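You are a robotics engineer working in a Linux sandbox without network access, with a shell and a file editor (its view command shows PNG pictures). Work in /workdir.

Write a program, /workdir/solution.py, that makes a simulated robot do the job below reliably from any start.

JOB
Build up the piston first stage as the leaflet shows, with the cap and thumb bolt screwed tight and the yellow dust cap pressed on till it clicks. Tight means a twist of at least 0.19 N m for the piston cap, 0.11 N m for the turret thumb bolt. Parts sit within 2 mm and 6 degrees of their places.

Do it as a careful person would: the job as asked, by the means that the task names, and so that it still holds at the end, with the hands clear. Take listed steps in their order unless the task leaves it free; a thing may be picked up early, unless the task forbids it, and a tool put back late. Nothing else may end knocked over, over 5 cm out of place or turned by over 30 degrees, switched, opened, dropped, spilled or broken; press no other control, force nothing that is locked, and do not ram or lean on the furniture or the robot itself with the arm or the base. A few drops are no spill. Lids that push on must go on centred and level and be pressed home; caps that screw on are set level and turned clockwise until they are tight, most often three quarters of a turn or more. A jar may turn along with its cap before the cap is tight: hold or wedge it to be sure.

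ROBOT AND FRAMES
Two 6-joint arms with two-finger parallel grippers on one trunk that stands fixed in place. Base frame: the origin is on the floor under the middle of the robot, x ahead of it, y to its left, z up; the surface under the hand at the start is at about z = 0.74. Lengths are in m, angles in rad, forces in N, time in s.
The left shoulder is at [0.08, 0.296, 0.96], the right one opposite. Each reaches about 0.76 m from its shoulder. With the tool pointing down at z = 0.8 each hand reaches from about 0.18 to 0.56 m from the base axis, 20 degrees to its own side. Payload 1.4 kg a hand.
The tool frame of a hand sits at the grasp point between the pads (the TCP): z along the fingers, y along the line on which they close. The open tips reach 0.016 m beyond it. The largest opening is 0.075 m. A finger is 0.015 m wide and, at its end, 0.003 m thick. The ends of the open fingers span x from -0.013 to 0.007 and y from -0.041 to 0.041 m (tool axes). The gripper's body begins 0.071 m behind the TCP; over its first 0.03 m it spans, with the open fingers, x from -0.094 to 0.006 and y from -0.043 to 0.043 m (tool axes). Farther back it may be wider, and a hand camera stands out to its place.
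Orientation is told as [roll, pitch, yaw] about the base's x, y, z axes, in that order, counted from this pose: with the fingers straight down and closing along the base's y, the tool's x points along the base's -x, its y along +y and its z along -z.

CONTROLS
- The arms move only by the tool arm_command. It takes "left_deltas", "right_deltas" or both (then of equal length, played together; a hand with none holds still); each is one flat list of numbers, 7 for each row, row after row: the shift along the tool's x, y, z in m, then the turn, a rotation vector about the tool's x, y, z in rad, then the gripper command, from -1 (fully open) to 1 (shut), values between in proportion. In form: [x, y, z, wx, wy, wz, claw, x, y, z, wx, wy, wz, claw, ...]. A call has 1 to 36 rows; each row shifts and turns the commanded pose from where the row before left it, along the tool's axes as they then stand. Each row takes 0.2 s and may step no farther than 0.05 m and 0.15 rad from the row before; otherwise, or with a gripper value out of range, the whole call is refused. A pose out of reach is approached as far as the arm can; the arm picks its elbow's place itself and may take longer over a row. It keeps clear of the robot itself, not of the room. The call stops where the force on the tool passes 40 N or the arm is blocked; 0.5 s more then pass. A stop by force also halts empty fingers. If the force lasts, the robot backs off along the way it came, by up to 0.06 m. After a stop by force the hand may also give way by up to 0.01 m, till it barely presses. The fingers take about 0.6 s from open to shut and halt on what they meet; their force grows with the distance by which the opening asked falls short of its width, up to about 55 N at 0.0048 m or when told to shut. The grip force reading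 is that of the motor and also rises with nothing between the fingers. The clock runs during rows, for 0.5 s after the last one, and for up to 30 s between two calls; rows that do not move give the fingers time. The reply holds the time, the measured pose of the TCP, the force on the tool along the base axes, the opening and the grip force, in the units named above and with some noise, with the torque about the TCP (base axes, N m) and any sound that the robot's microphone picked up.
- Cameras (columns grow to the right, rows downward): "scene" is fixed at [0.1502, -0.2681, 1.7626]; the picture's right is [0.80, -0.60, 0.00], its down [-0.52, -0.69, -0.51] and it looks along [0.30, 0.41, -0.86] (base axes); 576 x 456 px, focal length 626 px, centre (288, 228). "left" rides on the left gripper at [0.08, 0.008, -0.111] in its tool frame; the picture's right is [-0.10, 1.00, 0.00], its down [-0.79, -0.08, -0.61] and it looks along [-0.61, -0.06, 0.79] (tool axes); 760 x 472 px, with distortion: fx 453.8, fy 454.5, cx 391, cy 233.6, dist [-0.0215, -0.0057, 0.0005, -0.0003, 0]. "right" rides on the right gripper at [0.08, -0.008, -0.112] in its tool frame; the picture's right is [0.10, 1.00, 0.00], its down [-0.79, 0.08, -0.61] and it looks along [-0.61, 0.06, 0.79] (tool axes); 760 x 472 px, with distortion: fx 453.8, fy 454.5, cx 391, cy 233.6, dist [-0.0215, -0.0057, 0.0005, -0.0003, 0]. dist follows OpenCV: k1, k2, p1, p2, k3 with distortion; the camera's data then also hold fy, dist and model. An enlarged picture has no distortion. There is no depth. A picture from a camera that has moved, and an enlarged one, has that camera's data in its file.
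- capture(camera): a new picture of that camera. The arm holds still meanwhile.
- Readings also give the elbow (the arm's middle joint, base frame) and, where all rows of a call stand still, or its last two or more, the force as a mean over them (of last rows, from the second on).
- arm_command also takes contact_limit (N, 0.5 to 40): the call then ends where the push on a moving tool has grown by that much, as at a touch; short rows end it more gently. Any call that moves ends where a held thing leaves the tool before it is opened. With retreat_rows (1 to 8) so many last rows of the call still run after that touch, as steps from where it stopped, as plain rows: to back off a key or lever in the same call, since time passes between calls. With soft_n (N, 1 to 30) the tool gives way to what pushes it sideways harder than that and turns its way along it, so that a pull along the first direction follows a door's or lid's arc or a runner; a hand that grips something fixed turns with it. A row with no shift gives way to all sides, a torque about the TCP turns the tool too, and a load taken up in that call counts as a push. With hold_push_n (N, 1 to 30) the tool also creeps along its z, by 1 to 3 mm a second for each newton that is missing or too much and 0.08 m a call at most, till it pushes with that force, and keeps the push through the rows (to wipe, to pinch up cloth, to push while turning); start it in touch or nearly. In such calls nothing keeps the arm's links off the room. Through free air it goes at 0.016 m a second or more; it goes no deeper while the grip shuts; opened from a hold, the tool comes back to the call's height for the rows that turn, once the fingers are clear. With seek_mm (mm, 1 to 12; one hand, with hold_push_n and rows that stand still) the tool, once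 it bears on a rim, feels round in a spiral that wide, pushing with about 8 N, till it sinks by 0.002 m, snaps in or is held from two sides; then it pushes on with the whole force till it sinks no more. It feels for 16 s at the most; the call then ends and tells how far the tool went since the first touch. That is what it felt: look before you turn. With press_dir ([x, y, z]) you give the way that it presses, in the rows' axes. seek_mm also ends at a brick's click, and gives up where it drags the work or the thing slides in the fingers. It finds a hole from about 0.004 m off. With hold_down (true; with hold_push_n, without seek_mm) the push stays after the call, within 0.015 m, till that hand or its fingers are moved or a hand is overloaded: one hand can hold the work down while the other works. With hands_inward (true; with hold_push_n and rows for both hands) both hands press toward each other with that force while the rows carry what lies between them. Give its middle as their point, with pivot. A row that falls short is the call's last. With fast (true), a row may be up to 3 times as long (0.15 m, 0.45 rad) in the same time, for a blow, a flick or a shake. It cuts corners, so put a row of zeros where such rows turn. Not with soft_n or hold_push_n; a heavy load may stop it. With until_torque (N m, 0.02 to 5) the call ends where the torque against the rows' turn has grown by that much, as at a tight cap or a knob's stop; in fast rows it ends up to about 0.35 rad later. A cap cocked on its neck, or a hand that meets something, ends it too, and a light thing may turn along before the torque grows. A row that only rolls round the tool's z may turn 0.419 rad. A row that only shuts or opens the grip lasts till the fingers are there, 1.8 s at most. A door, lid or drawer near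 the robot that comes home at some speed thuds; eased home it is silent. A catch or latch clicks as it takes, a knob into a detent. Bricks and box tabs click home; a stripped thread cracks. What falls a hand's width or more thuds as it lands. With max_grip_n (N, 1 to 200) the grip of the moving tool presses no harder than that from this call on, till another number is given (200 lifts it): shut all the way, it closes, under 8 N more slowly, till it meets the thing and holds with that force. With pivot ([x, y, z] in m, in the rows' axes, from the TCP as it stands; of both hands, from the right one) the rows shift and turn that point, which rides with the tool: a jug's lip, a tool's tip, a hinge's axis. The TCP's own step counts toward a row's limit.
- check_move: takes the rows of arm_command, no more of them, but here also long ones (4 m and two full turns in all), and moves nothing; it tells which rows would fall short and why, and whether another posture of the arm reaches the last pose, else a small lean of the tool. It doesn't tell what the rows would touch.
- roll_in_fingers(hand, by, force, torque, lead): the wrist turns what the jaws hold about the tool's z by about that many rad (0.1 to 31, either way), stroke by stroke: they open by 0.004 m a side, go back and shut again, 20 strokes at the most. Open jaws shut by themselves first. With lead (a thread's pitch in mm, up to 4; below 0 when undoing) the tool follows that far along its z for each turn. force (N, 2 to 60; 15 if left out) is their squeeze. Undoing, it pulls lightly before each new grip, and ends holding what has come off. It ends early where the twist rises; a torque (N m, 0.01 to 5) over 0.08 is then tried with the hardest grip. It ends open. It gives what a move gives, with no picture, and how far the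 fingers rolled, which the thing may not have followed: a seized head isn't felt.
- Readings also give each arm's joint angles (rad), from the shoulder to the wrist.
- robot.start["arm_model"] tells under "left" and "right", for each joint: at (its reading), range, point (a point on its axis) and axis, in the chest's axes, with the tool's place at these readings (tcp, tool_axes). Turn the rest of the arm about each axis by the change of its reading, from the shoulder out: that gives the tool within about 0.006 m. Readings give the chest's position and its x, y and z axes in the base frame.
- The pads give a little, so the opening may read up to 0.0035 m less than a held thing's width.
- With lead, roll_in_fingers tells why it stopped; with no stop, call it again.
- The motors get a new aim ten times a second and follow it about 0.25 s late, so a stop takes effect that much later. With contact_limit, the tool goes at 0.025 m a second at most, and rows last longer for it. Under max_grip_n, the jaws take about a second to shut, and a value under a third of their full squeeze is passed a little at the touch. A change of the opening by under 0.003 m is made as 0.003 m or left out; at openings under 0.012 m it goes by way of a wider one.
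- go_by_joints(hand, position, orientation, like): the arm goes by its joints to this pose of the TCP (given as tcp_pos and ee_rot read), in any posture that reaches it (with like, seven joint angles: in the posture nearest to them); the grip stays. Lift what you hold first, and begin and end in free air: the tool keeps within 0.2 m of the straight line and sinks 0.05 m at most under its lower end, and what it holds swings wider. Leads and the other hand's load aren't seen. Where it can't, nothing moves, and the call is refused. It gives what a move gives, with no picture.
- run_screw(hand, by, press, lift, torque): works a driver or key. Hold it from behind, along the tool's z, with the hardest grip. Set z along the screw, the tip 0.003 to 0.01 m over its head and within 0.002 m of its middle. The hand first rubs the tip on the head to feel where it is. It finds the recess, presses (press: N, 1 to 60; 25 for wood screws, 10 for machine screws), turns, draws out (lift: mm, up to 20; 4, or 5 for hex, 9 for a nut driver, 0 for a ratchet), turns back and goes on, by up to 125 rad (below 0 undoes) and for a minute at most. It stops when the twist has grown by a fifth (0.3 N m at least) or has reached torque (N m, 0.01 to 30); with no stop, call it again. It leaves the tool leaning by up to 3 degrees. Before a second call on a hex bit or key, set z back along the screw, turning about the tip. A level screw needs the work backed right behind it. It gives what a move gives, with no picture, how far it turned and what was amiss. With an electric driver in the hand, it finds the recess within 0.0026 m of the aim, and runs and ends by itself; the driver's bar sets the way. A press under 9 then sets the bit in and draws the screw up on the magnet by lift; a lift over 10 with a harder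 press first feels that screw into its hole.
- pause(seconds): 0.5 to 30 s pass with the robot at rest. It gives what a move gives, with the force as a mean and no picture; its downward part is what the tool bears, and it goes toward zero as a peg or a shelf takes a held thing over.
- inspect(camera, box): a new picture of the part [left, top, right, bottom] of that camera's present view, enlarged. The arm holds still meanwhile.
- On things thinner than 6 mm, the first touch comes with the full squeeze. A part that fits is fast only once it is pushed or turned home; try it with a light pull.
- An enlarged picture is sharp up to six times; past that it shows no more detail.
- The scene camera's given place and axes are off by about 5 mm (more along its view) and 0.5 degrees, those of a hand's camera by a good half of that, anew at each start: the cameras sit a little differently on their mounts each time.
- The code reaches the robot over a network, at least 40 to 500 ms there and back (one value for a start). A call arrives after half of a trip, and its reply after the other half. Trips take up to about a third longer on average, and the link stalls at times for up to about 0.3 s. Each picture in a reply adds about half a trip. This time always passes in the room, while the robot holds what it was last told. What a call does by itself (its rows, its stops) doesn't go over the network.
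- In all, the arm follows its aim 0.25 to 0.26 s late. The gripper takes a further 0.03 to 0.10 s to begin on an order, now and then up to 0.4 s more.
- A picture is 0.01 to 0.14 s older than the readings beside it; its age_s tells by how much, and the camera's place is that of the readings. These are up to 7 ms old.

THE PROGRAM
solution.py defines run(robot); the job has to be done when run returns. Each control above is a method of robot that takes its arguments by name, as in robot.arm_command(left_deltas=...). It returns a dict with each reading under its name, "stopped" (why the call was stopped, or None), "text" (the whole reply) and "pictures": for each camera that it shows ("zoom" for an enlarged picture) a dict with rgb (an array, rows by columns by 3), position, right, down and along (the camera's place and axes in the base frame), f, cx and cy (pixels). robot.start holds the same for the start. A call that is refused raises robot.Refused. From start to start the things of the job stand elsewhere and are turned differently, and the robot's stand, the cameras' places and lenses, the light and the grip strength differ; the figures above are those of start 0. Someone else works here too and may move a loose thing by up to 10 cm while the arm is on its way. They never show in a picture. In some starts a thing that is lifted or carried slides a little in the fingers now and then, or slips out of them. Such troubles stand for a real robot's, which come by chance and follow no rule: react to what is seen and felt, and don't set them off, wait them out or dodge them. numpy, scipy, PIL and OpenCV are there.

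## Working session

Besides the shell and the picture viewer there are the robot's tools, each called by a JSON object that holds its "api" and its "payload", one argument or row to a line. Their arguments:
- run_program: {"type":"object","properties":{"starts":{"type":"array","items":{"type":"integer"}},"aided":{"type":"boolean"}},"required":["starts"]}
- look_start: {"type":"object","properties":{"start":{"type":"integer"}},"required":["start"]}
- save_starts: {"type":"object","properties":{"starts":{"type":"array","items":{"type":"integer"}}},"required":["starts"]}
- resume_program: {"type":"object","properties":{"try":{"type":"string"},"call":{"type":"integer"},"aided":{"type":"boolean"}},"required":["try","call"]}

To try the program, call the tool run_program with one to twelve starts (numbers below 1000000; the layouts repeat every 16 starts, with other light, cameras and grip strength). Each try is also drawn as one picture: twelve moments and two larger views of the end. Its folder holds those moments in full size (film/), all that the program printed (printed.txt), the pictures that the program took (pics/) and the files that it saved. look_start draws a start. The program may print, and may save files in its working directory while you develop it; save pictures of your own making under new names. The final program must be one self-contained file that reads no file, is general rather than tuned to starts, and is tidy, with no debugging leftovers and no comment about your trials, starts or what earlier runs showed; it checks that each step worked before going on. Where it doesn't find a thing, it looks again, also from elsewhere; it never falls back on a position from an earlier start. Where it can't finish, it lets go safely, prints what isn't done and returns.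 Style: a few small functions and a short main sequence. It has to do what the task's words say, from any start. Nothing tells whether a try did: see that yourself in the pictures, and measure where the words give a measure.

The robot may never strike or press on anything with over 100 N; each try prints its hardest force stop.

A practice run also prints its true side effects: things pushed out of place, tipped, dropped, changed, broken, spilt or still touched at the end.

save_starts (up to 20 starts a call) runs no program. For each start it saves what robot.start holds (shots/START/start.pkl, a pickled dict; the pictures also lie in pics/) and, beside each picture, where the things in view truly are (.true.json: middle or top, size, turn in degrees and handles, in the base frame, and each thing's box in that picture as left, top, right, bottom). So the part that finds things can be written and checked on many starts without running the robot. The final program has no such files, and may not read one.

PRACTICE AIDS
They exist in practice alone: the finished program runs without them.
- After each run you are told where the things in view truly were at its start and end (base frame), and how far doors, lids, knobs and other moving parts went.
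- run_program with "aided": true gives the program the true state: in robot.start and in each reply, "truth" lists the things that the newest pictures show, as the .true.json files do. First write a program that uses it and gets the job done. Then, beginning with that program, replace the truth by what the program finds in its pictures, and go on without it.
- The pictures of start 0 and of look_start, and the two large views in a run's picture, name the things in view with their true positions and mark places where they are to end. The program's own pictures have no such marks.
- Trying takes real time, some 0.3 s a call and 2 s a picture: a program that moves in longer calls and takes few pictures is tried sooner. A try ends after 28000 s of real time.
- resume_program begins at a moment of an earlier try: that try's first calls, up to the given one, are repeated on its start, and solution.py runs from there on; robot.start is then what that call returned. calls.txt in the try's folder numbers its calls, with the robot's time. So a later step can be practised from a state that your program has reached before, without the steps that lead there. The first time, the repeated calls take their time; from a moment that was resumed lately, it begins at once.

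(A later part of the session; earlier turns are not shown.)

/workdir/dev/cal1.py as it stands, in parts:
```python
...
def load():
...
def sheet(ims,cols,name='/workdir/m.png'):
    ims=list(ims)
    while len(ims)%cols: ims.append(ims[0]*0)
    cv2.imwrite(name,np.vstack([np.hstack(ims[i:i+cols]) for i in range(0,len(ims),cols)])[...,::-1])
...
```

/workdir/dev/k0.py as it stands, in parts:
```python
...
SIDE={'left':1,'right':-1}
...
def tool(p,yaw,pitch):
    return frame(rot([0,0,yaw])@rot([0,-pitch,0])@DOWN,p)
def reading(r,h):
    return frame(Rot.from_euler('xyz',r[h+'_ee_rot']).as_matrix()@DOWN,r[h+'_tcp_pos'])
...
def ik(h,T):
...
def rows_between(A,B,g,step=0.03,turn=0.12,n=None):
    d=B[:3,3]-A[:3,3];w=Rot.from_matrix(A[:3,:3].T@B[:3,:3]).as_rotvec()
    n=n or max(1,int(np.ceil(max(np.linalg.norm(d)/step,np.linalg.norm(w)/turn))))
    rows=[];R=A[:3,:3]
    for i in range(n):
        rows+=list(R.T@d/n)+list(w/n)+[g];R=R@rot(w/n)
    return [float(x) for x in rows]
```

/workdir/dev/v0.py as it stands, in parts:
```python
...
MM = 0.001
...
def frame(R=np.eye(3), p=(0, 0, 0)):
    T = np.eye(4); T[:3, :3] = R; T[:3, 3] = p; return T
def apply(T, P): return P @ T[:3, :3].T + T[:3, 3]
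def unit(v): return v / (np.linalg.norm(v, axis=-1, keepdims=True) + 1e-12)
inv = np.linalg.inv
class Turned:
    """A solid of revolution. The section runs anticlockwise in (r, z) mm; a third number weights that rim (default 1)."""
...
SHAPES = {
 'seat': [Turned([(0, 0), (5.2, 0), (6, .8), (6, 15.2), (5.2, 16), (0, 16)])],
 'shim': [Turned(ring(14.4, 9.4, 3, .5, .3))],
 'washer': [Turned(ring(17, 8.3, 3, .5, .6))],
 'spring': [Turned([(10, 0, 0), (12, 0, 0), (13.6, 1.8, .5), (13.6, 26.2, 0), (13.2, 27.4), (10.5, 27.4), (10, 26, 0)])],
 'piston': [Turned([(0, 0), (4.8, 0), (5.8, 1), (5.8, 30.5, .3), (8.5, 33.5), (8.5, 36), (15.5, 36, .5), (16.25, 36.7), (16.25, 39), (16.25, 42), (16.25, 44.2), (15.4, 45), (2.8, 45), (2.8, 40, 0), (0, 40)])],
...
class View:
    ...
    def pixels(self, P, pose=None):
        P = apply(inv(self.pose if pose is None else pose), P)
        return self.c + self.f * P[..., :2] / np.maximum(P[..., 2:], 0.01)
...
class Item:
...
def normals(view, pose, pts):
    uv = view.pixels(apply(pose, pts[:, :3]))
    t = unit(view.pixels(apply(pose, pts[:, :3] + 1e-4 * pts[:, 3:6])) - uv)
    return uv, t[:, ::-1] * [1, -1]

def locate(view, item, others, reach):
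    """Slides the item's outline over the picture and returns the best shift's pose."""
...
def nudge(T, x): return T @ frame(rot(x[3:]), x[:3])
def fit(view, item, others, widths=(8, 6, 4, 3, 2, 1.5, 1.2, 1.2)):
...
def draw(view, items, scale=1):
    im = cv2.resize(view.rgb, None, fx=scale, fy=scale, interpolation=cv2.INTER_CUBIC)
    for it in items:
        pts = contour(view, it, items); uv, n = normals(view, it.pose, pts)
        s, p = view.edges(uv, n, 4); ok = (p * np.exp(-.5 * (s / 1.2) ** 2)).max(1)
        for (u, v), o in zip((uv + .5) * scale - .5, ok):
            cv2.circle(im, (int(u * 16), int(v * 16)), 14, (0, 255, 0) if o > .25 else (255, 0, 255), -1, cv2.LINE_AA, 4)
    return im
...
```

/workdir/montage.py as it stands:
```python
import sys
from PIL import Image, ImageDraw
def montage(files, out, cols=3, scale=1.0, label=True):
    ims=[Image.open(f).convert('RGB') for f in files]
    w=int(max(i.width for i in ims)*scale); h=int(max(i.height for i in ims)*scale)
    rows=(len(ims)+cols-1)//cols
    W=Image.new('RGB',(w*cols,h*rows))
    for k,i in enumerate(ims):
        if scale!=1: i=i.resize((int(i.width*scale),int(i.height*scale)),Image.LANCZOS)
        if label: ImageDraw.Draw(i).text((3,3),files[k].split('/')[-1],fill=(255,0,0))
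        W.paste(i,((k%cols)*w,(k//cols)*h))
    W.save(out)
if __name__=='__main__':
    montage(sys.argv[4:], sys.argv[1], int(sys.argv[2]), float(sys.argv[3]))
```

View /workdir/m.png

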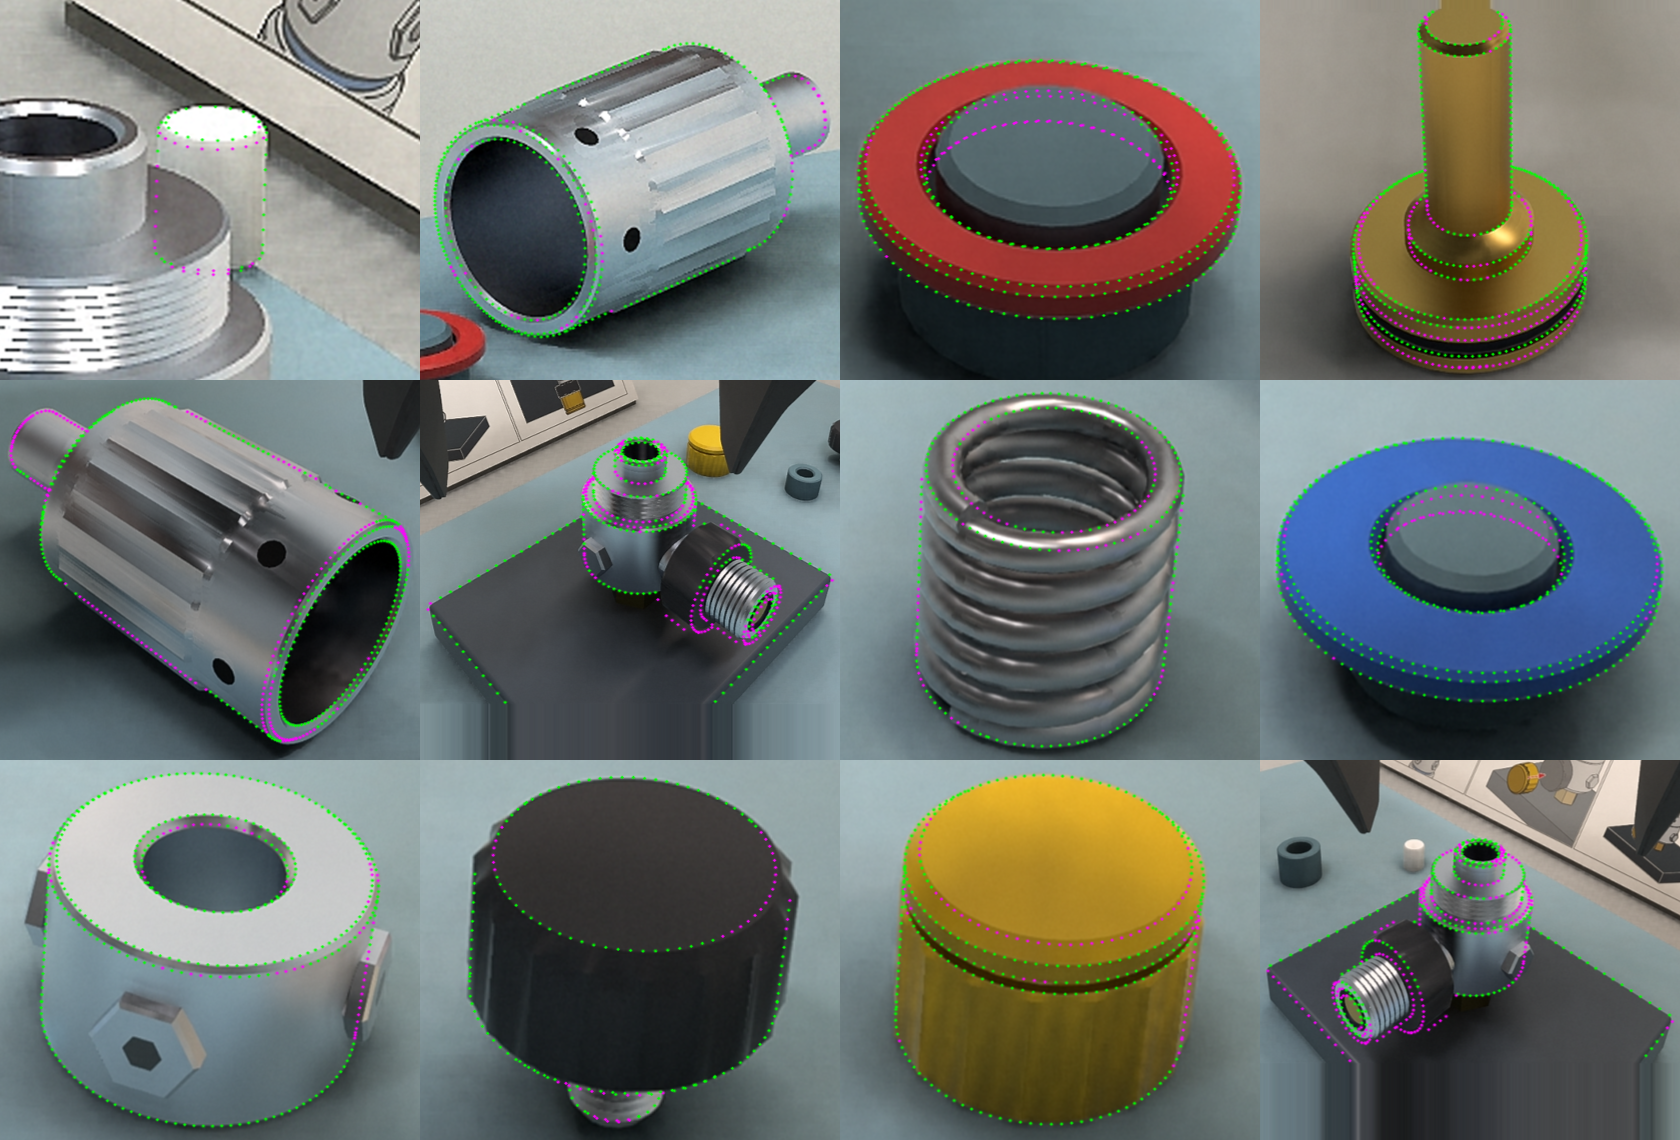

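```bash
cd /workdir; python3 montage.py m.png 2 1.5 shots/10/pics/000_scene.png shots/12/pics/000_scene.png shots/5/pics/000_scene.png shots/8/pics/000_scene.png
```

```text
(no output)
```

View /workdir/m.png

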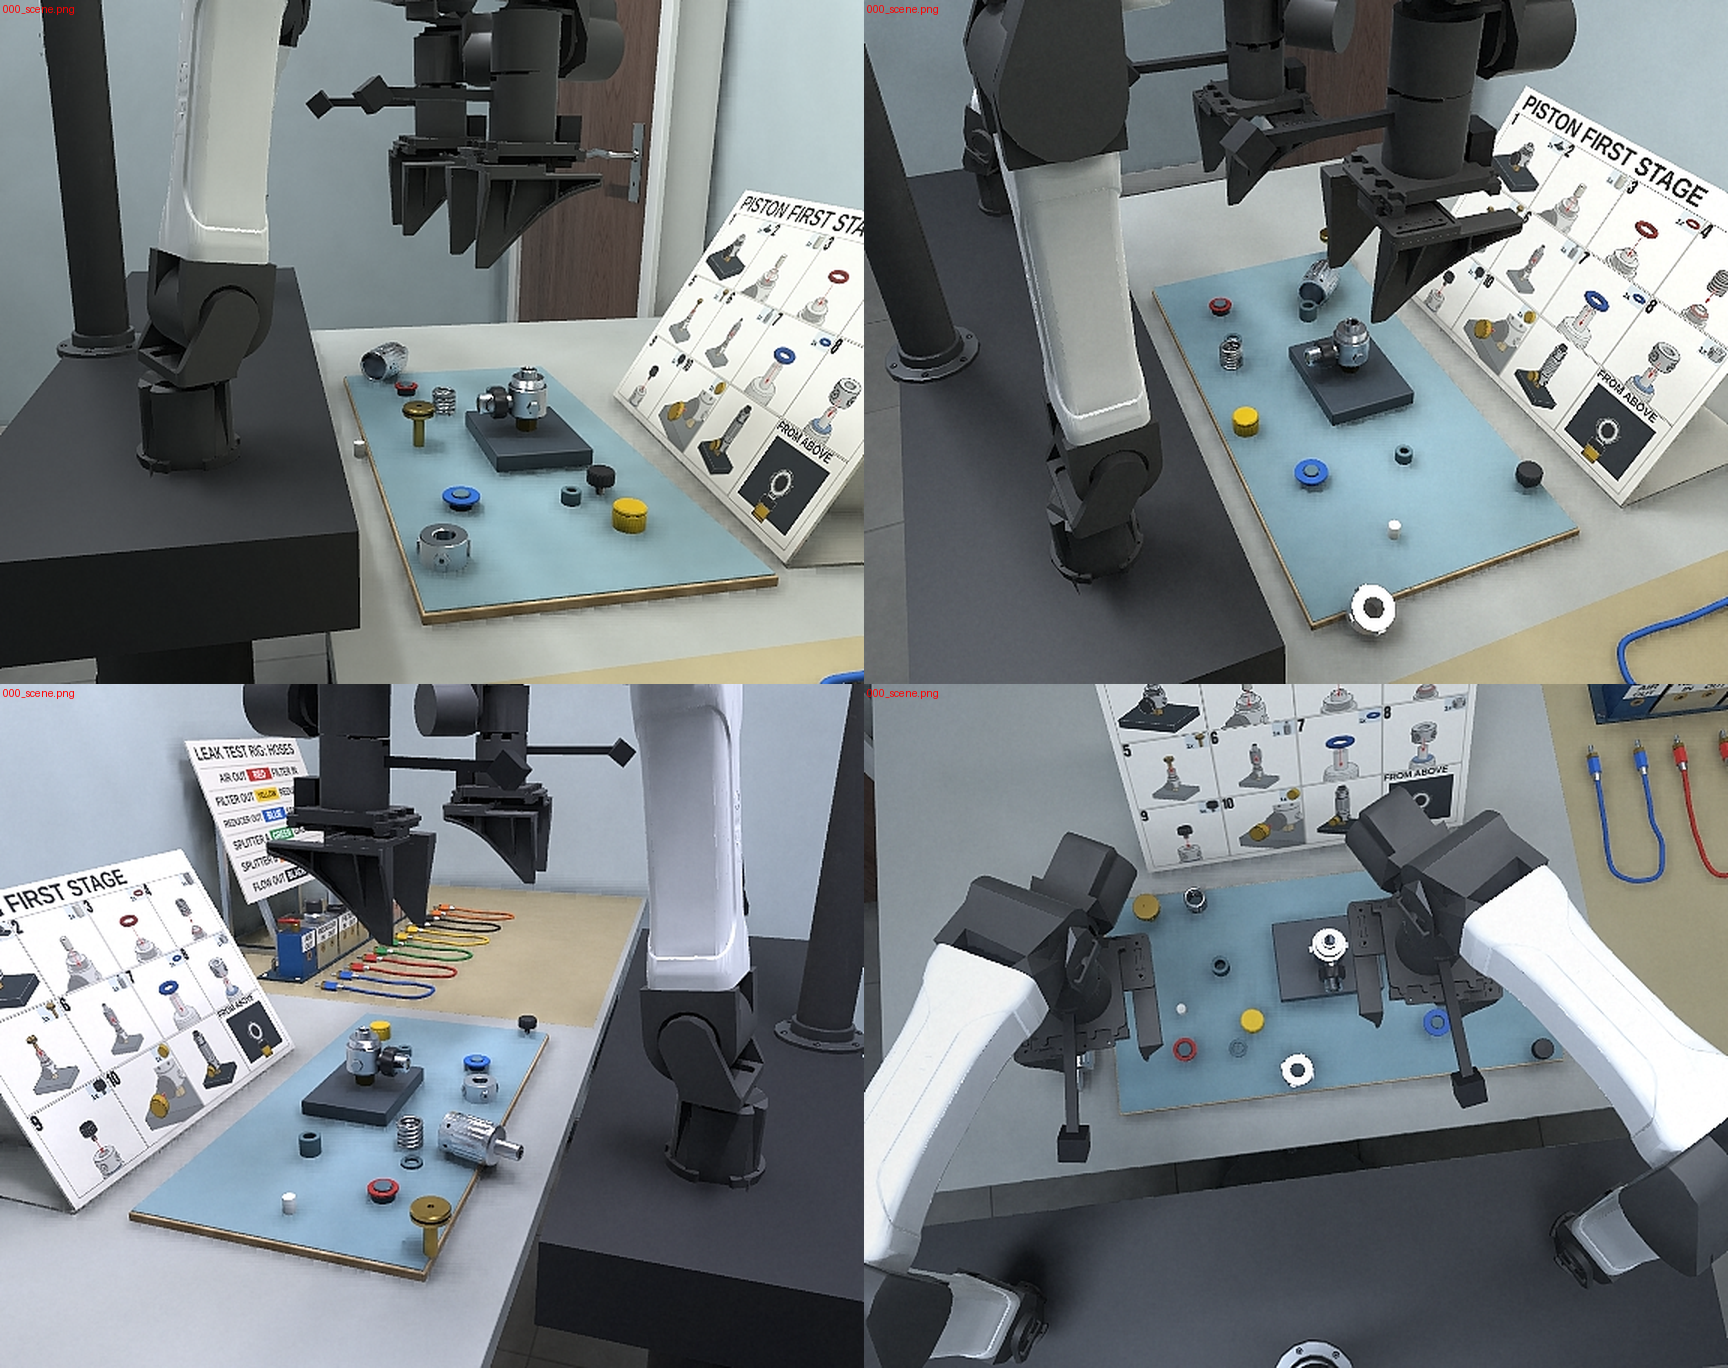

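```bash
cd /workdir; cat > /tmp/a.py <<'EOF'
import json,numpy as np
def ray(s,u,v):
    c=json.load(open(f'/workdir/shots/{s}/pics/000_scene.json'))
    d=np.array(c['along'])+np.array(c['right'])*(u-c['cx'])/c['f']+np.array(c['down'])*(v-c['cy'])/c['f']
    return np.array(c['position']),d/np.linalg.norm(d)
def tri(rs):
    A=sum(np.eye(3)-np.outer(d,d) for o,d in rs);b=sum((np.eye(3)-np.outer(d,d))@o for o,d in rs);return np.linalg.solve(A,b)
P=tri([ray(10,358/1.5,531/1.5),ray(12,(1285-864)/1.5,643/1.5)]);print(P)
o,d=ray(10,360/1.5,625/1.5);print(o+d*(P[1]-o[1])/d[1])
o,d=ray(5,537/1.5,(1240-684)/1.5);print(o+d*(P[2]-o[2])/d[2])
for s,u,v in [(10,335,680),(5,500,1360-684),(8,1000-864,1170-684)]:
    o,d=ray(s,u/1.5,v/1.5);print('table edge',s,o+d*(.74-o[2])/d[2])
EOF
python3 /tmp/a.py
cat > dev/t3.py <<'EOF'
def proj(pic,P):
    d=np.array(P)-pic['position'];z=d@pic['along']
    return np.array([pic['cx']+pic['f']*(d@pic['right'])/z,pic['cy']+pic['f']*(d@pic['down'])/z]),z
def run(robot):
    np.set_printoptions(precision=1,suppress=True,linewidth=200)
    cmd={h:reading(robot.start,h) for h in SIDE};shots=[]
    def path(h,Ts,g=-1,tail=0,**kw):
        rows=[]
        for T in Ts: rows+=rows_between(cmd[h],T,g,step=0.045,turn=0.14);cmd[h]=T
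        r=robot.arm_command(**{h+'_deltas':rows+[0,0,0,0,0,0,g]*tail},**kw)
        for l in r['text'].split('\n'):
            if 'reach' in l or r['stopped']: print(l)
        return r
    truth={t['name']:t for t in robot.start['truth']}
    def zoom(cam,P,size,tag,r,wide=True):
        pic=robot.capture(camera=cam)['pictures'][cam]
        u,z=proj(pic,P);H,W=pic['rgb'].shape[:2]
        hh=min(max(pic['f']*size/z/2,H/12),H/2);hw=hh*W/H
        u=np.clip(u,[hw,hh],[W-hw,H-hh])
        z=robot.inspect(camera=cam,box=[float(u[0]-hw),float(u[1]-hh),float(u[0]+hw),float(u[1]+hh)])['pictures']['zoom']
        shots.append(dict(tag=tag,cam=cam,pic=z,wide=pic,T={h:reading(r,h) for h in SIDE},r={k:v for k,v in r.items() if k not in('pictures','truth','text')}))
    B=np.array(truth['first stage job board']['centre'])+[0.025,0,0];B[2]=0.81
    park={h:tool([0.28,0.38*SIDE[h],0.97],0,0) for h in SIDE}
    for h in SIDE: path(h,[park[h]])
    rng=np.random.default_rng(1)
    for h in SIDE:
        n=0
        while n<11:
            rad=np.arctan2(B[1]-.3*SIDE[h],B[0]-.06)
            yaw=rad+rng.uniform(-1.3,1.3);pitch=rng.uniform(-.4,1.0)
            T=tool([0,0,0],yaw,pitch);R=T[:3,:3]
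            cam=R@[.08,0,-.111];look=R@[-.61,0,.79];up=R@[.79,0,.61]
            T[:3,3]=B-rng.uniform(.17,.3)*(look+0.27*up+R[:,1]*rng.uniform(-.15,.15))/1.03-cam
            q=ik(h,T)
            if q is None or q[2]<.75 or abs(q[3])>1.45 or abs(q[4])>1.1 or abs(q[5])>1.9 or T[2,3]<0.875 or (T[:3,3]+cam)[0]<.2 or (T[:3,3]+cam)[2]<.86 or T[0,3]>B[0]+.03: continue
            n+=1
            M=T.copy();M[2,3]+=0.0
            r=path(h,[T],tail=2)
            zoom(h,B,0.13,'body',r)
        path(h,[park[h]])
    # gripper seen by the other hand
    for g,yaw in [(-1,-0.8),(0,0.6),(0,-1.6)]:
        r=path('left',[tool([0.36,0.06,0.90],yaw,0.1)],g=g,tail=3)
        if g==-1: r=path('right',[tool([0.30,-0.17,0.95],1.3,0.9)],tail=2)
        zoom('right',[0.38,0.06,0.93],0.16,'grip',r)
        zoom('left',reading(r,'left')[:3,3],0.06,'tips',r)
    pickle.dump((truth,shots),open('shots.pkl','wb'))
EOF
cat dev/k0.py dev/t3.py > solution.py
```

```text
[ 0.16079211 -0.43806925  0.86437275]
[ 0.16257676 -0.43806925  0.80582427]
[0.15781647 0.44552766 0.86437275]
table edge 10 [ 0.15002026 -0.39662582  0.74      ]
table edge 5 [0.1835838  0.41633539 0.74      ]
table edge 8 [0.21842005 0.35541982 0.74      ]
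```

{"api": "run_program", "payload": {
  "starts": [2,5,0,18],
  "aided": true
}}

```text
start 2: the program ran to its end; ended at 86 s after 86 calls; force stops 0; side effects: none; picture: runs/006_start2/film.png
truly, at the start (base frame, m): valve seat middle [0.539, 0.128, 0.759], turned 127.0 degrees; spring shim middle [0.335, 0.16, 0.761], turned -90.0 degrees; main spring middle [0.31, -0.056, 0.765], turned -171.0 degrees; piston middle [0.356, 0.339, 0.762], turned 124.0 degrees; swivel washer middle [0.33, -0.155, 0.761], turned -90.0 degrees; port turret middle [0.368, -0.274, 0.762], turned 174.0 degrees; piston cap middle [0.4, 0.198, 0.772], turned 25.0 degrees; turret thumb bolt middle [0.426, -0.211, 0.763], turned -106.0 degrees; inlet dust cap middle [0.482, -0.15, 0.761], turned -59.0 degrees; first stage body middle [0.43, -0.03, 0.794], turned -90.0 degrees; first stage job board middle [0.405, -0.03, 0.755], turned -90.0 degrees; first stage leaflet middle [0.673, 0.021, 0.873], turned -89.0 degrees
truly, at the end (base frame, m): valve seat middle [0.539, 0.128, 0.759], turned 127.0 degrees; spring shim middle [0.335, 0.16, 0.761], turned -90.0 degrees; main spring middle [0.31, -0.056, 0.765], turned -171.0 degrees; piston middle [0.356, 0.339, 0.762], turned 124.0 degrees; swivel washer middle [0.33, -0.155, 0.761], turned -90.0 degrees; port turret middle [0.368, -0.274, 0.762], turned 174.0 degrees; piston cap middle [0.4, 0.198, 0.772], turned 25.0 degrees; turret thumb bolt middle [0.426, -0.211, 0.763], turned -106.0 degrees; inlet dust cap middle [0.482, -0.15, 0.761], turned -59.0 degrees; first stage body middle [0.43, -0.03, 0.794], turned -90.0 degrees; first stage job board middle [0.405, -0.03, 0.755], turned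 -90.0 degrees; first stage leaflet middle [0.673, 0.021, 0.873], turned -89.0 degrees

start 5: the program ran to its end; ended at 80 s after 86 calls; force stops 0; side effects: none; picture: runs/006_start5/film.png
truly, at the start (base frame, m): valve seat middle [0.406, 0.307, 0.759], turned -8.0 degrees; spring shim middle [0.335, 0.26, 0.761], turned -90.0 degrees; main spring middle [0.344, 0.159, 0.765], turned 100.0 degrees; piston middle [0.268, 0.326, 0.773], turned 89.0 degrees; swivel washer middle [0.33, -0.055, 0.761], turned -90.0 degrees; port turret middle [0.305, 0.026, 0.762], turned 32.0 degrees; piston cap middle [0.265, 0.165, 0.772], turned 79.0 degrees; turret thumb bolt middle [0.294, -0.194, 0.763], turned 54.0 degrees; inlet dust cap middle [0.485, -0.118, 0.761], turned -43.0 degrees; first stage body middle [0.43, 0.07, 0.794], turned -90.0 degrees; first stage job board middle [0.405, 0.07, 0.755], turned -90.0 degrees; first stage leaflet middle [0.688, 0.145, 0.873], turned -91.0 degrees
truly, at the end (base frame, m): valve seat middle [0.406, 0.307, 0.759], turned -8.0 degrees; spring shim middle [0.335, 0.26, 0.761], turned -90.0 degrees; main spring middle [0.344, 0.159, 0.765], turned 100.0 degrees; piston middle [0.268, 0.326, 0.773], turned 89.0 degrees; swivel washer middle [0.33, -0.055, 0.761], turned -90.0 degrees; port turret middle [0.305, 0.026, 0.762], turned 32.0 degrees; piston cap middle [0.265, 0.165, 0.772], turned 79.0 degrees; turret thumb bolt middle [0.294, -0.194, 0.763], turned 54.0 degrees; inlet dust cap middle [0.485, -0.118, 0.761], turned -43.0 degrees; first stage body middle [0.43, 0.07, 0.794], turned -90.0 degrees; first stage job board middle [0.405, 0.07, 0.755], turned -90.0 degrees; first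 stage leaflet middle [0.688, 0.145, 0.873], turned -91.0 degrees; blue hose middle [0.552, -0.355, 0.744]; blue hose plug middle [0.658, -0.323, 0.747], turned -90.0 degrees; red hose middle [0.552, -0.473, 0.744]

start 0: the program ran to its end; ended at 83 s after 86 calls; force stops 0; side effects: none; picture: runs/006_start0/film.png
truly, at the start (base frame, m): valve seat middle [0.357, 0.113, 0.748], turned 148.0 degrees; spring shim middle [0.435, 0.26, 0.761], turned -90.0 degrees; main spring middle [0.624, 0.32, 0.765], turned 59.0 degrees; piston middle [0.446, 0.173, 0.773], turned 70.0 degrees; swivel washer middle [0.43, -0.055, 0.761], turned -90.0 degrees; port turret middle [0.39, 0.049, 0.762], turned -77.0 degrees; piston cap middle [0.45, 0.341, 0.772], turned 9.0 degrees; turret thumb bolt middle [0.633, 0.242, 0.763], turned -47.0 degrees; inlet dust cap middle [0.61, -0.133, 0.761], turned 71.0 degrees; first stage body middle [0.53, 0.07, 0.794], turned -90.0 degrees; first stage job board middle [0.505, 0.07, 0.755], turned -90.0 degrees; red hose middle [0.652, -0.473, 0.744]; blue hose middle [0.652, -0.355, 0.744]
truly, at the end (base frame, m): valve seat middle [0.357, 0.113, 0.748], turned 148.0 degrees; spring shim middle [0.435, 0.26, 0.761], turned -90.0 degrees; main spring middle [0.624, 0.32, 0.765], turned 59.0 degrees; piston middle [0.446, 0.173, 0.773], turned 70.0 degrees; swivel washer middle [0.43, -0.055, 0.761], turned -90.0 degrees; port turret middle [0.39, 0.049, 0.762], turned -77.0 degrees; piston cap middle [0.45, 0.341, 0.772], turned 9.0 degrees; turret thumb bolt middle [0.633, 0.242, 0.763], turned -47.0 degrees; inlet dust cap middle [0.61, -0.133, 0.761], turned 71.0 degrees; first stage job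 board middle [0.505, 0.07, 0.755], turned -90.0 degrees; first stage body middle [0.53, 0.07, 0.794], turned -90.0 degrees; first stage leaflet middle [0.766, 0.019, 0.873], turned -92.0 degrees; blue hose middle [0.652, -0.355, 0.744]

start 18: the program ran to its end; ended at 111 s after 86 calls; force stops 0; side effects: none; picture: runs/006_start18/film.png
truly, at the start (base frame, m): valve seat middle [0.539, 0.128, 0.759], turned 127.0 degrees; spring shim middle [0.335, 0.16, 0.761], turned -90.0 degrees; main spring middle [0.31, -0.056, 0.765], turned -171.0 degrees; piston middle [0.356, 0.339, 0.762], turned 124.0 degrees; swivel washer middle [0.33, -0.155, 0.761], turned -90.0 degrees; port turret middle [0.368, -0.274, 0.762], turned 174.0 degrees; piston cap middle [0.4, 0.198, 0.772], turned 25.0 degrees; turret thumb bolt middle [0.426, -0.211, 0.763], turned -106.0 degrees; inlet dust cap middle [0.482, -0.15, 0.761], turned -59.0 degrees; first stage body middle [0.43, -0.03, 0.794], turned -90.0 degrees; first stage job board middle [0.405, -0.03, 0.755], turned -90.0 degrees; first stage leaflet middle [0.673, 0.021, 0.873], turned -89.0 degrees
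truly, at the end (base frame, m): valve seat middle [0.539, 0.128, 0.759], turned 127.0 degrees; spring shim middle [0.335, 0.16, 0.761], turned -90.0 degrees; main spring middle [0.31, -0.056, 0.765], turned -171.0 degrees; piston middle [0.356, 0.339, 0.762], turned 124.0 degrees; swivel washer middle [0.33, -0.155, 0.761], turned -90.0 degrees; port turret middle [0.368, -0.274, 0.762], turned 174.0 degrees; piston cap middle [0.4, 0.198, 0.772], turned 25.0 degrees; turret thumb bolt middle [0.426, -0.211, 0.763], turned -106.0 degrees; inlet dust cap middle [0.482, -0.15, 0.761], turned -59.0 degrees; first stage body middle [0.43, -0.03, 0.794], turned -90.0 degrees; first stage job board middle [0.405, -0.03, 0.755], turned -90.0 degrees; first stage leaflet middle [0.673, 0.021, 0.873], turned -89.0 degrees; blue hose middle [0.552, -0.455, 0.744]
```

```bash
cd /workdir
python3 - <<'EOF'
import pickle,cv2,numpy as np
truth,shots=pickle.load(open(f'/workdir/runs/006_start2/shots.pkl','rb'))
ims=[x['pic']['rgb'][::-1,::-1] for x in shots if x['tag']=='grip']+[x['pic']['rgb'][::-1,::-1] for x in shots if x['tag']=='tips'][1:2]
ims=[np.clip(255*(i/255.)**0.6,0,255).astype('u1') for i in ims]
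W=np.vstack([np.hstack(ims[i:i+2]) for i in range(0,len(ims),2)])
cv2.imwrite(f'/workdir/m.png',W[...,::-1])
EOF
```

```text
(no output)
```

View /workdir/m.png

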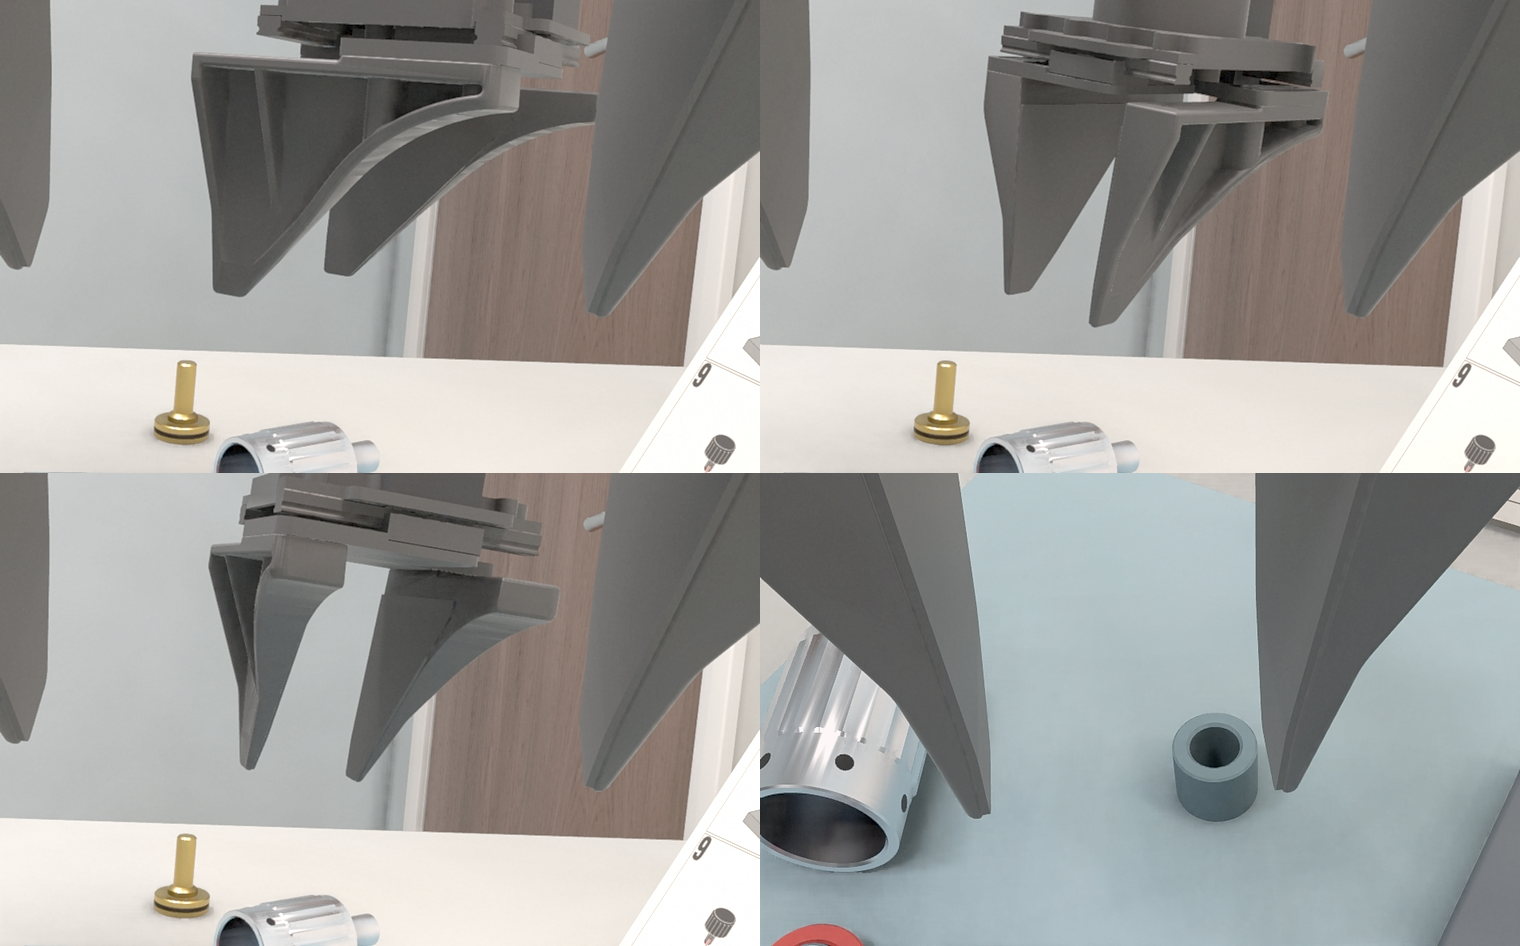

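```bash
cd /workdir; cat >> dev/v0.py <<'EOF'
class Jaws:
    side = np.array([(7, 17), (-4, 17), (-25, -15), (-38, -30), (-54, -39), (-95, -44), (-95, -110), (14, -110), (14, -55), (8, -12)])
    grid = cv2.fillPoly(np.zeros((140, 130), np.uint8), [(side + [105, 115]).astype(np.int32)], 1)
    def __init__(self, gap): self.gap = gap
    def inside(self, P):
        x, y, z = np.moveaxis(P / MM, -1, 0)
        y = np.abs(y) - self.gap / MM / 2
        flat = self.grid[np.clip(z + 115.5, 0, 139).astype(int), np.clip(x + 105.5, 0, 129).astype(int)] > 0
        return flat & (((y > 0.3) & (y < 4 + (16 - z) * 0.33)) | ((z < -58) & (y < 30)))
def hand(T, gap):
    it = Item('seat', T); it.solids = [Jaws(gap)]; return it
EOF
cat > dev/ba.py <<'EOF'
# bundle adjustment of section vertices: prints suggested (r,z) per rim and hit rates
import sys; sys.path.insert(0,'/workdir/dev')
from v0 import *
def adjust(data,name,width=2.0,fixed=(),prior=0.5):
    """data: list of (view,item,others)"""
    solids=SHAPES[name];idx={};rowsA=[];stats={}
    for si,s in enumerate(solids):
        if isinstance(s,Turned):
            for k in range(len(s.rz)): idx[si,k,0]=len(idx);idx[si,k,1]=len(idx)
        else:
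            for k in range(3): idx[si,0,k]=len(idx)
    N=len(idx);H=np.eye(N)/(prior*MM)**2;b=np.zeros(N)
    for f in fixed: H[idx[f],idx[f]]*=1e8
    for v,it,others in data:
        sc,pts,e,like=fit(v,it,others,widths=(width*1.5,width,width,width))
        uv,n=normals(v,it.pose,pts)
        G=np.stack([((v.pixels(apply(it.pose,pts[:,:3]+d))-uv)*n).sum(1) for d in np.eye(3)*1e-5],1)/1e-5
        Jp=np.stack([((v.pixels(apply(nudge(it.pose,d),pts[:,:3]))-uv)*n).sum(1) for d in np.eye(6)*1e-5],1)/1e-5
        Js=np.zeros((len(pts),N))
        for i,p in enumerate(pts):
            si,k=int(p[8]),int(p[7]);s=solids[si]
            stats.setdefault((si,k),[]).append(like[i])
            if isinstance(s,Turned):
                l=apply(inv(s.place),p[:3]);rad=s.place[:3,:3]@unit(l*[1,1,0]);ax=s.place[:3,2]
                if k<100: Js[i,idx[si,k,0]]=G[i]@rad;Js[i,idx[si,k,1]]=G[i]@ax
                else:
                    k-=100;k1=(k+1)%len(s.rz);t=(l[2]-s.rz[k,1])/(s.rz[k1,1]-s.rz[k,1])
                    Js[i,idx[si,k,0]]=G[i]@rad*(1-t);Js[i,idx[si,k1,0]]=G[i]@rad*t
            else:
                Js[i,idx[si,0,2]]=G[i,2]
                if k%2: Js[i,idx[si,0,0]]=G[i,0]*np.sign(p[0])
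                else: Js[i,idx[si,0,1]]=G[i,1]*np.sign(p[1])
        W=like*np.maximum(pts[:,6],.3)/1.5**2
        A=Jp.T@(W[:,None]*Jp)+np.diag(it.sigma**-2.);C=Jp.T@(W[:,None]*Js)
        H+=Js.T@(W[:,None]*Js)-C.T@np.linalg.solve(A,C);b+=Js.T@(W*e)-C.T@np.linalg.solve(A,Jp.T@(W*e))
    x=np.linalg.solve(H,b)
    for si,s in enumerate(solids):
        if isinstance(s,Turned):
            rz=s.rz+np.array([[x[idx[si,k,0]],x[idx[si,k,1]]] for k in range(len(s.rz))])
            solids[si]=Turned([(max(r,0)/MM,z/MM,w) for (r,z),w in zip(rz,s.weight)],s.place)
        else:
            d=np.array([x[idx[si,0,k]] for k in range(3)]);s.high=s.high+d;s.low=s.low-d*[1,1,0]
    return stats
def show(name,stats):
    for si,s in enumerate(SHAPES[name]):
        m=lambda k:('%.2f'%np.mean(stats[si,k]) if (si,k) in stats else '-')
        if isinstance(s,Turned): print(name,' '.join('(%.2f,%.2f|%s%s)'%(r/MM,z/MM,m(k),'' if (si,k+100) not in stats else ' s'+m(k+100)) for k,(r,z) in enumerate(s.rz)))
        else: print('block',s.high/MM,[m(k) for k in range(4)])
EOF
cat > dev/cal2.py <<'EOF'
import sys,pickle,time; sys.path.insert(0,'/workdir/dev')
from ba import *
from cal1 import sheet,crop
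data=[];meta=[]
for s in (2,5,0,18):
    truth,shots=pickle.load(open(f'/workdir/runs/006_start{s}/shots.pkl','rb'))
    B=np.array(truth['first stage job board']['centre'])+[0.025,0,0];B[2]=0.751
    for x in shots:
        if x['tag']!='body': continue
        v=View(x['pic']);it=Item('body',frame(p=B),(.02,.02,.02,.1,.1,.1));o=[it,hand(x['T'][x['cam']],.075)]
        it.pose=locate(v,it,o,0.04)
        fit(v,it,o,(20,15,12,10,8,6));it.pose=locate(v,it,o,0.01)
        r=fit(v,it,o,(12,10,8,6,5,4,3,2,1.5))
        print(s,x['cam'],round(r[0],2),end='; ')
        data.append((v,it,o));meta.append((s,x['cam'],B,x['T'][x['cam']],x['r'],r[0]))
good=[d for d,m in zip(data,meta) if m[-1]>0.3]
for w in (5,4,3,3,2,2,1.5):
    st=adjust(good[::2],'body',w,fixed=[(0,10,1),(0,2,0)])
print();show('body',st)
out=[]
for (v,it,o),m in zip(data,meta):
    r=fit(v,it,o,(10,8,6,5,4,3,2,1.5,1.2));out.append(m[:5]+(r[0],it.pose,v.pose))
print(np.round([o[5] for o in out],2))
pickle.dump(out,open('/workdir/dev/cal2.pkl','wb'))
sheet([draw(v,o[:1])[::-1,::-1] for v,it,o in data[1:44:11]],2)
EOF
time python3 dev/cal2.py
```

```text
2 left 0.55; 2 left 0.44; 2 left 0.44; 2 left 0.44; 2 left 0.51; 2 left 0.51; 2 left 0.49; 2 left 0.49; 2 left 0.5; 2 left 0.48; 2 left 0.57; 2 right 0.5; 2 right 0.45; 2 right 0.51; 2 right 0.56; 2 right 0.45; 2 right 0.47; 2 right 0.52; 2 right 0.49; 2 right 0.46; 2 right 0.52; 2 right 0.45; 5 left 0.52; 5 left 0.54; 5 left 0.42; 5 left 0.4; 5 left 0.41; 5 left 0.51; 5 left 0.5; 5 left 0.49; 5 left 0.48; 5 left 0.52; 5 left 0.48; 5 right 0.54; 5 right 0.53; 5 right 0.54; 5 right 0.47; 5 right 0.5; 5 right 0.48; 5 right 0.53; 5 right 0.55; 5 right 0.56; 5 right 0.49; 5 right 0.46; 0 left 0.4; 0 left 0.44; 0 left 0.39; 0 left 0.5; 0 left 0.49; 0 left 0.48; 0 left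 0.44; 0 left 0.48; 0 left 0.44; 0 left 0.4; 0 left 0.39; 0 right 0.43; 0 right 0.52; 0 right 0.49; 0 right 0.48; 0 right 0.44; 0 right 0.44; 0 right 0.48; 0 right 0.44; 0 right 0.42; 0 right 0.5; 0 right 0.5; 18 left 0.5; 18 left 0.46; 18 left 0.44; 18 left 0.43; 18 left 0.51; 18 left 0.51; 18 left 0.5; 18 left 0.5; 18 left 0.49; 18 left 0.48; 18 left 0.54; 18 right 0.51; 18 right 0.45; 18 right 0.53; 18 right 0.59; 18 right 0.49; 18 right 0.51; 18 right 0.54; 18 right 0.52; 18 right 0.49; 18 right 0.55; 18 right 0.46; 
body (0.00,36.00|-) (17.80,36.00|- s0.64) (20.00,38.53|0.61 s0.46) (20.40,66.87|0.68) (20.32,67.61|0.59) (16.51,68.90|0.56 s0.69) (16.60,77.70|-) (16.08,77.75|0.68) (9.10,77.79|0.36 s0.46) (8.12,85.70|0.56) (7.97,86.00|0.51) (7.00,85.80|0.65) (6.43,84.72|0.81) (6.40,50.00|-) (0.00,50.00|-)
body (0.00,18.00|-) (8.16,18.00|- s0.41) (8.83,24.00|-) (14.32,24.00|- s0.44) (16.52,26.00|- s0.50) (16.66,36.00|- s0.45) (15.69,38.30|0.53) (10.60,39.18|0.77 s0.53) (10.38,51.50|-) (9.27,52.40|0.59) (7.73,52.98|0.49) (6.22,52.88|0.64) (0.00,53.00|-)
block [49.48958938 64.7200896  19.09084498] ['0.78', '0.86', '0.78', '0.66']
[0.63 0.54 0.52 0.53 0.65 0.61 0.63 0.56 0.64 0.59 0.65 0.56 0.55 0.55
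 0.68 0.59 0.53 0.6  0.57 0.52 0.59 0.55 0.61 0.65 0.53 0.49 0.49 0.59
 0.55 0.56 0.64 0.62 0.54 0.6  0.59 0.57 0.54 0.6  0.52 0.53 0.64 0.61
 0.63 0.55 0.51 0.5  0.47 0.54 0.52 0.61 0.42 0.53 0.52 0.49 0.47 0.53
 0.51 0.58 0.54 0.54 0.51 0.49 0.52 0.51 0.56 0.57 0.6  0.54 0.53 0.52
 0.66 0.61 0.64 0.56 0.63 0.59 0.62 0.59 0.58 0.57 0.69 0.63 0.56 0.63
 0.6  0.54 0.63 0.57]
real	0m50.357s
user	0m52.813s
sys	0m4.734s
```

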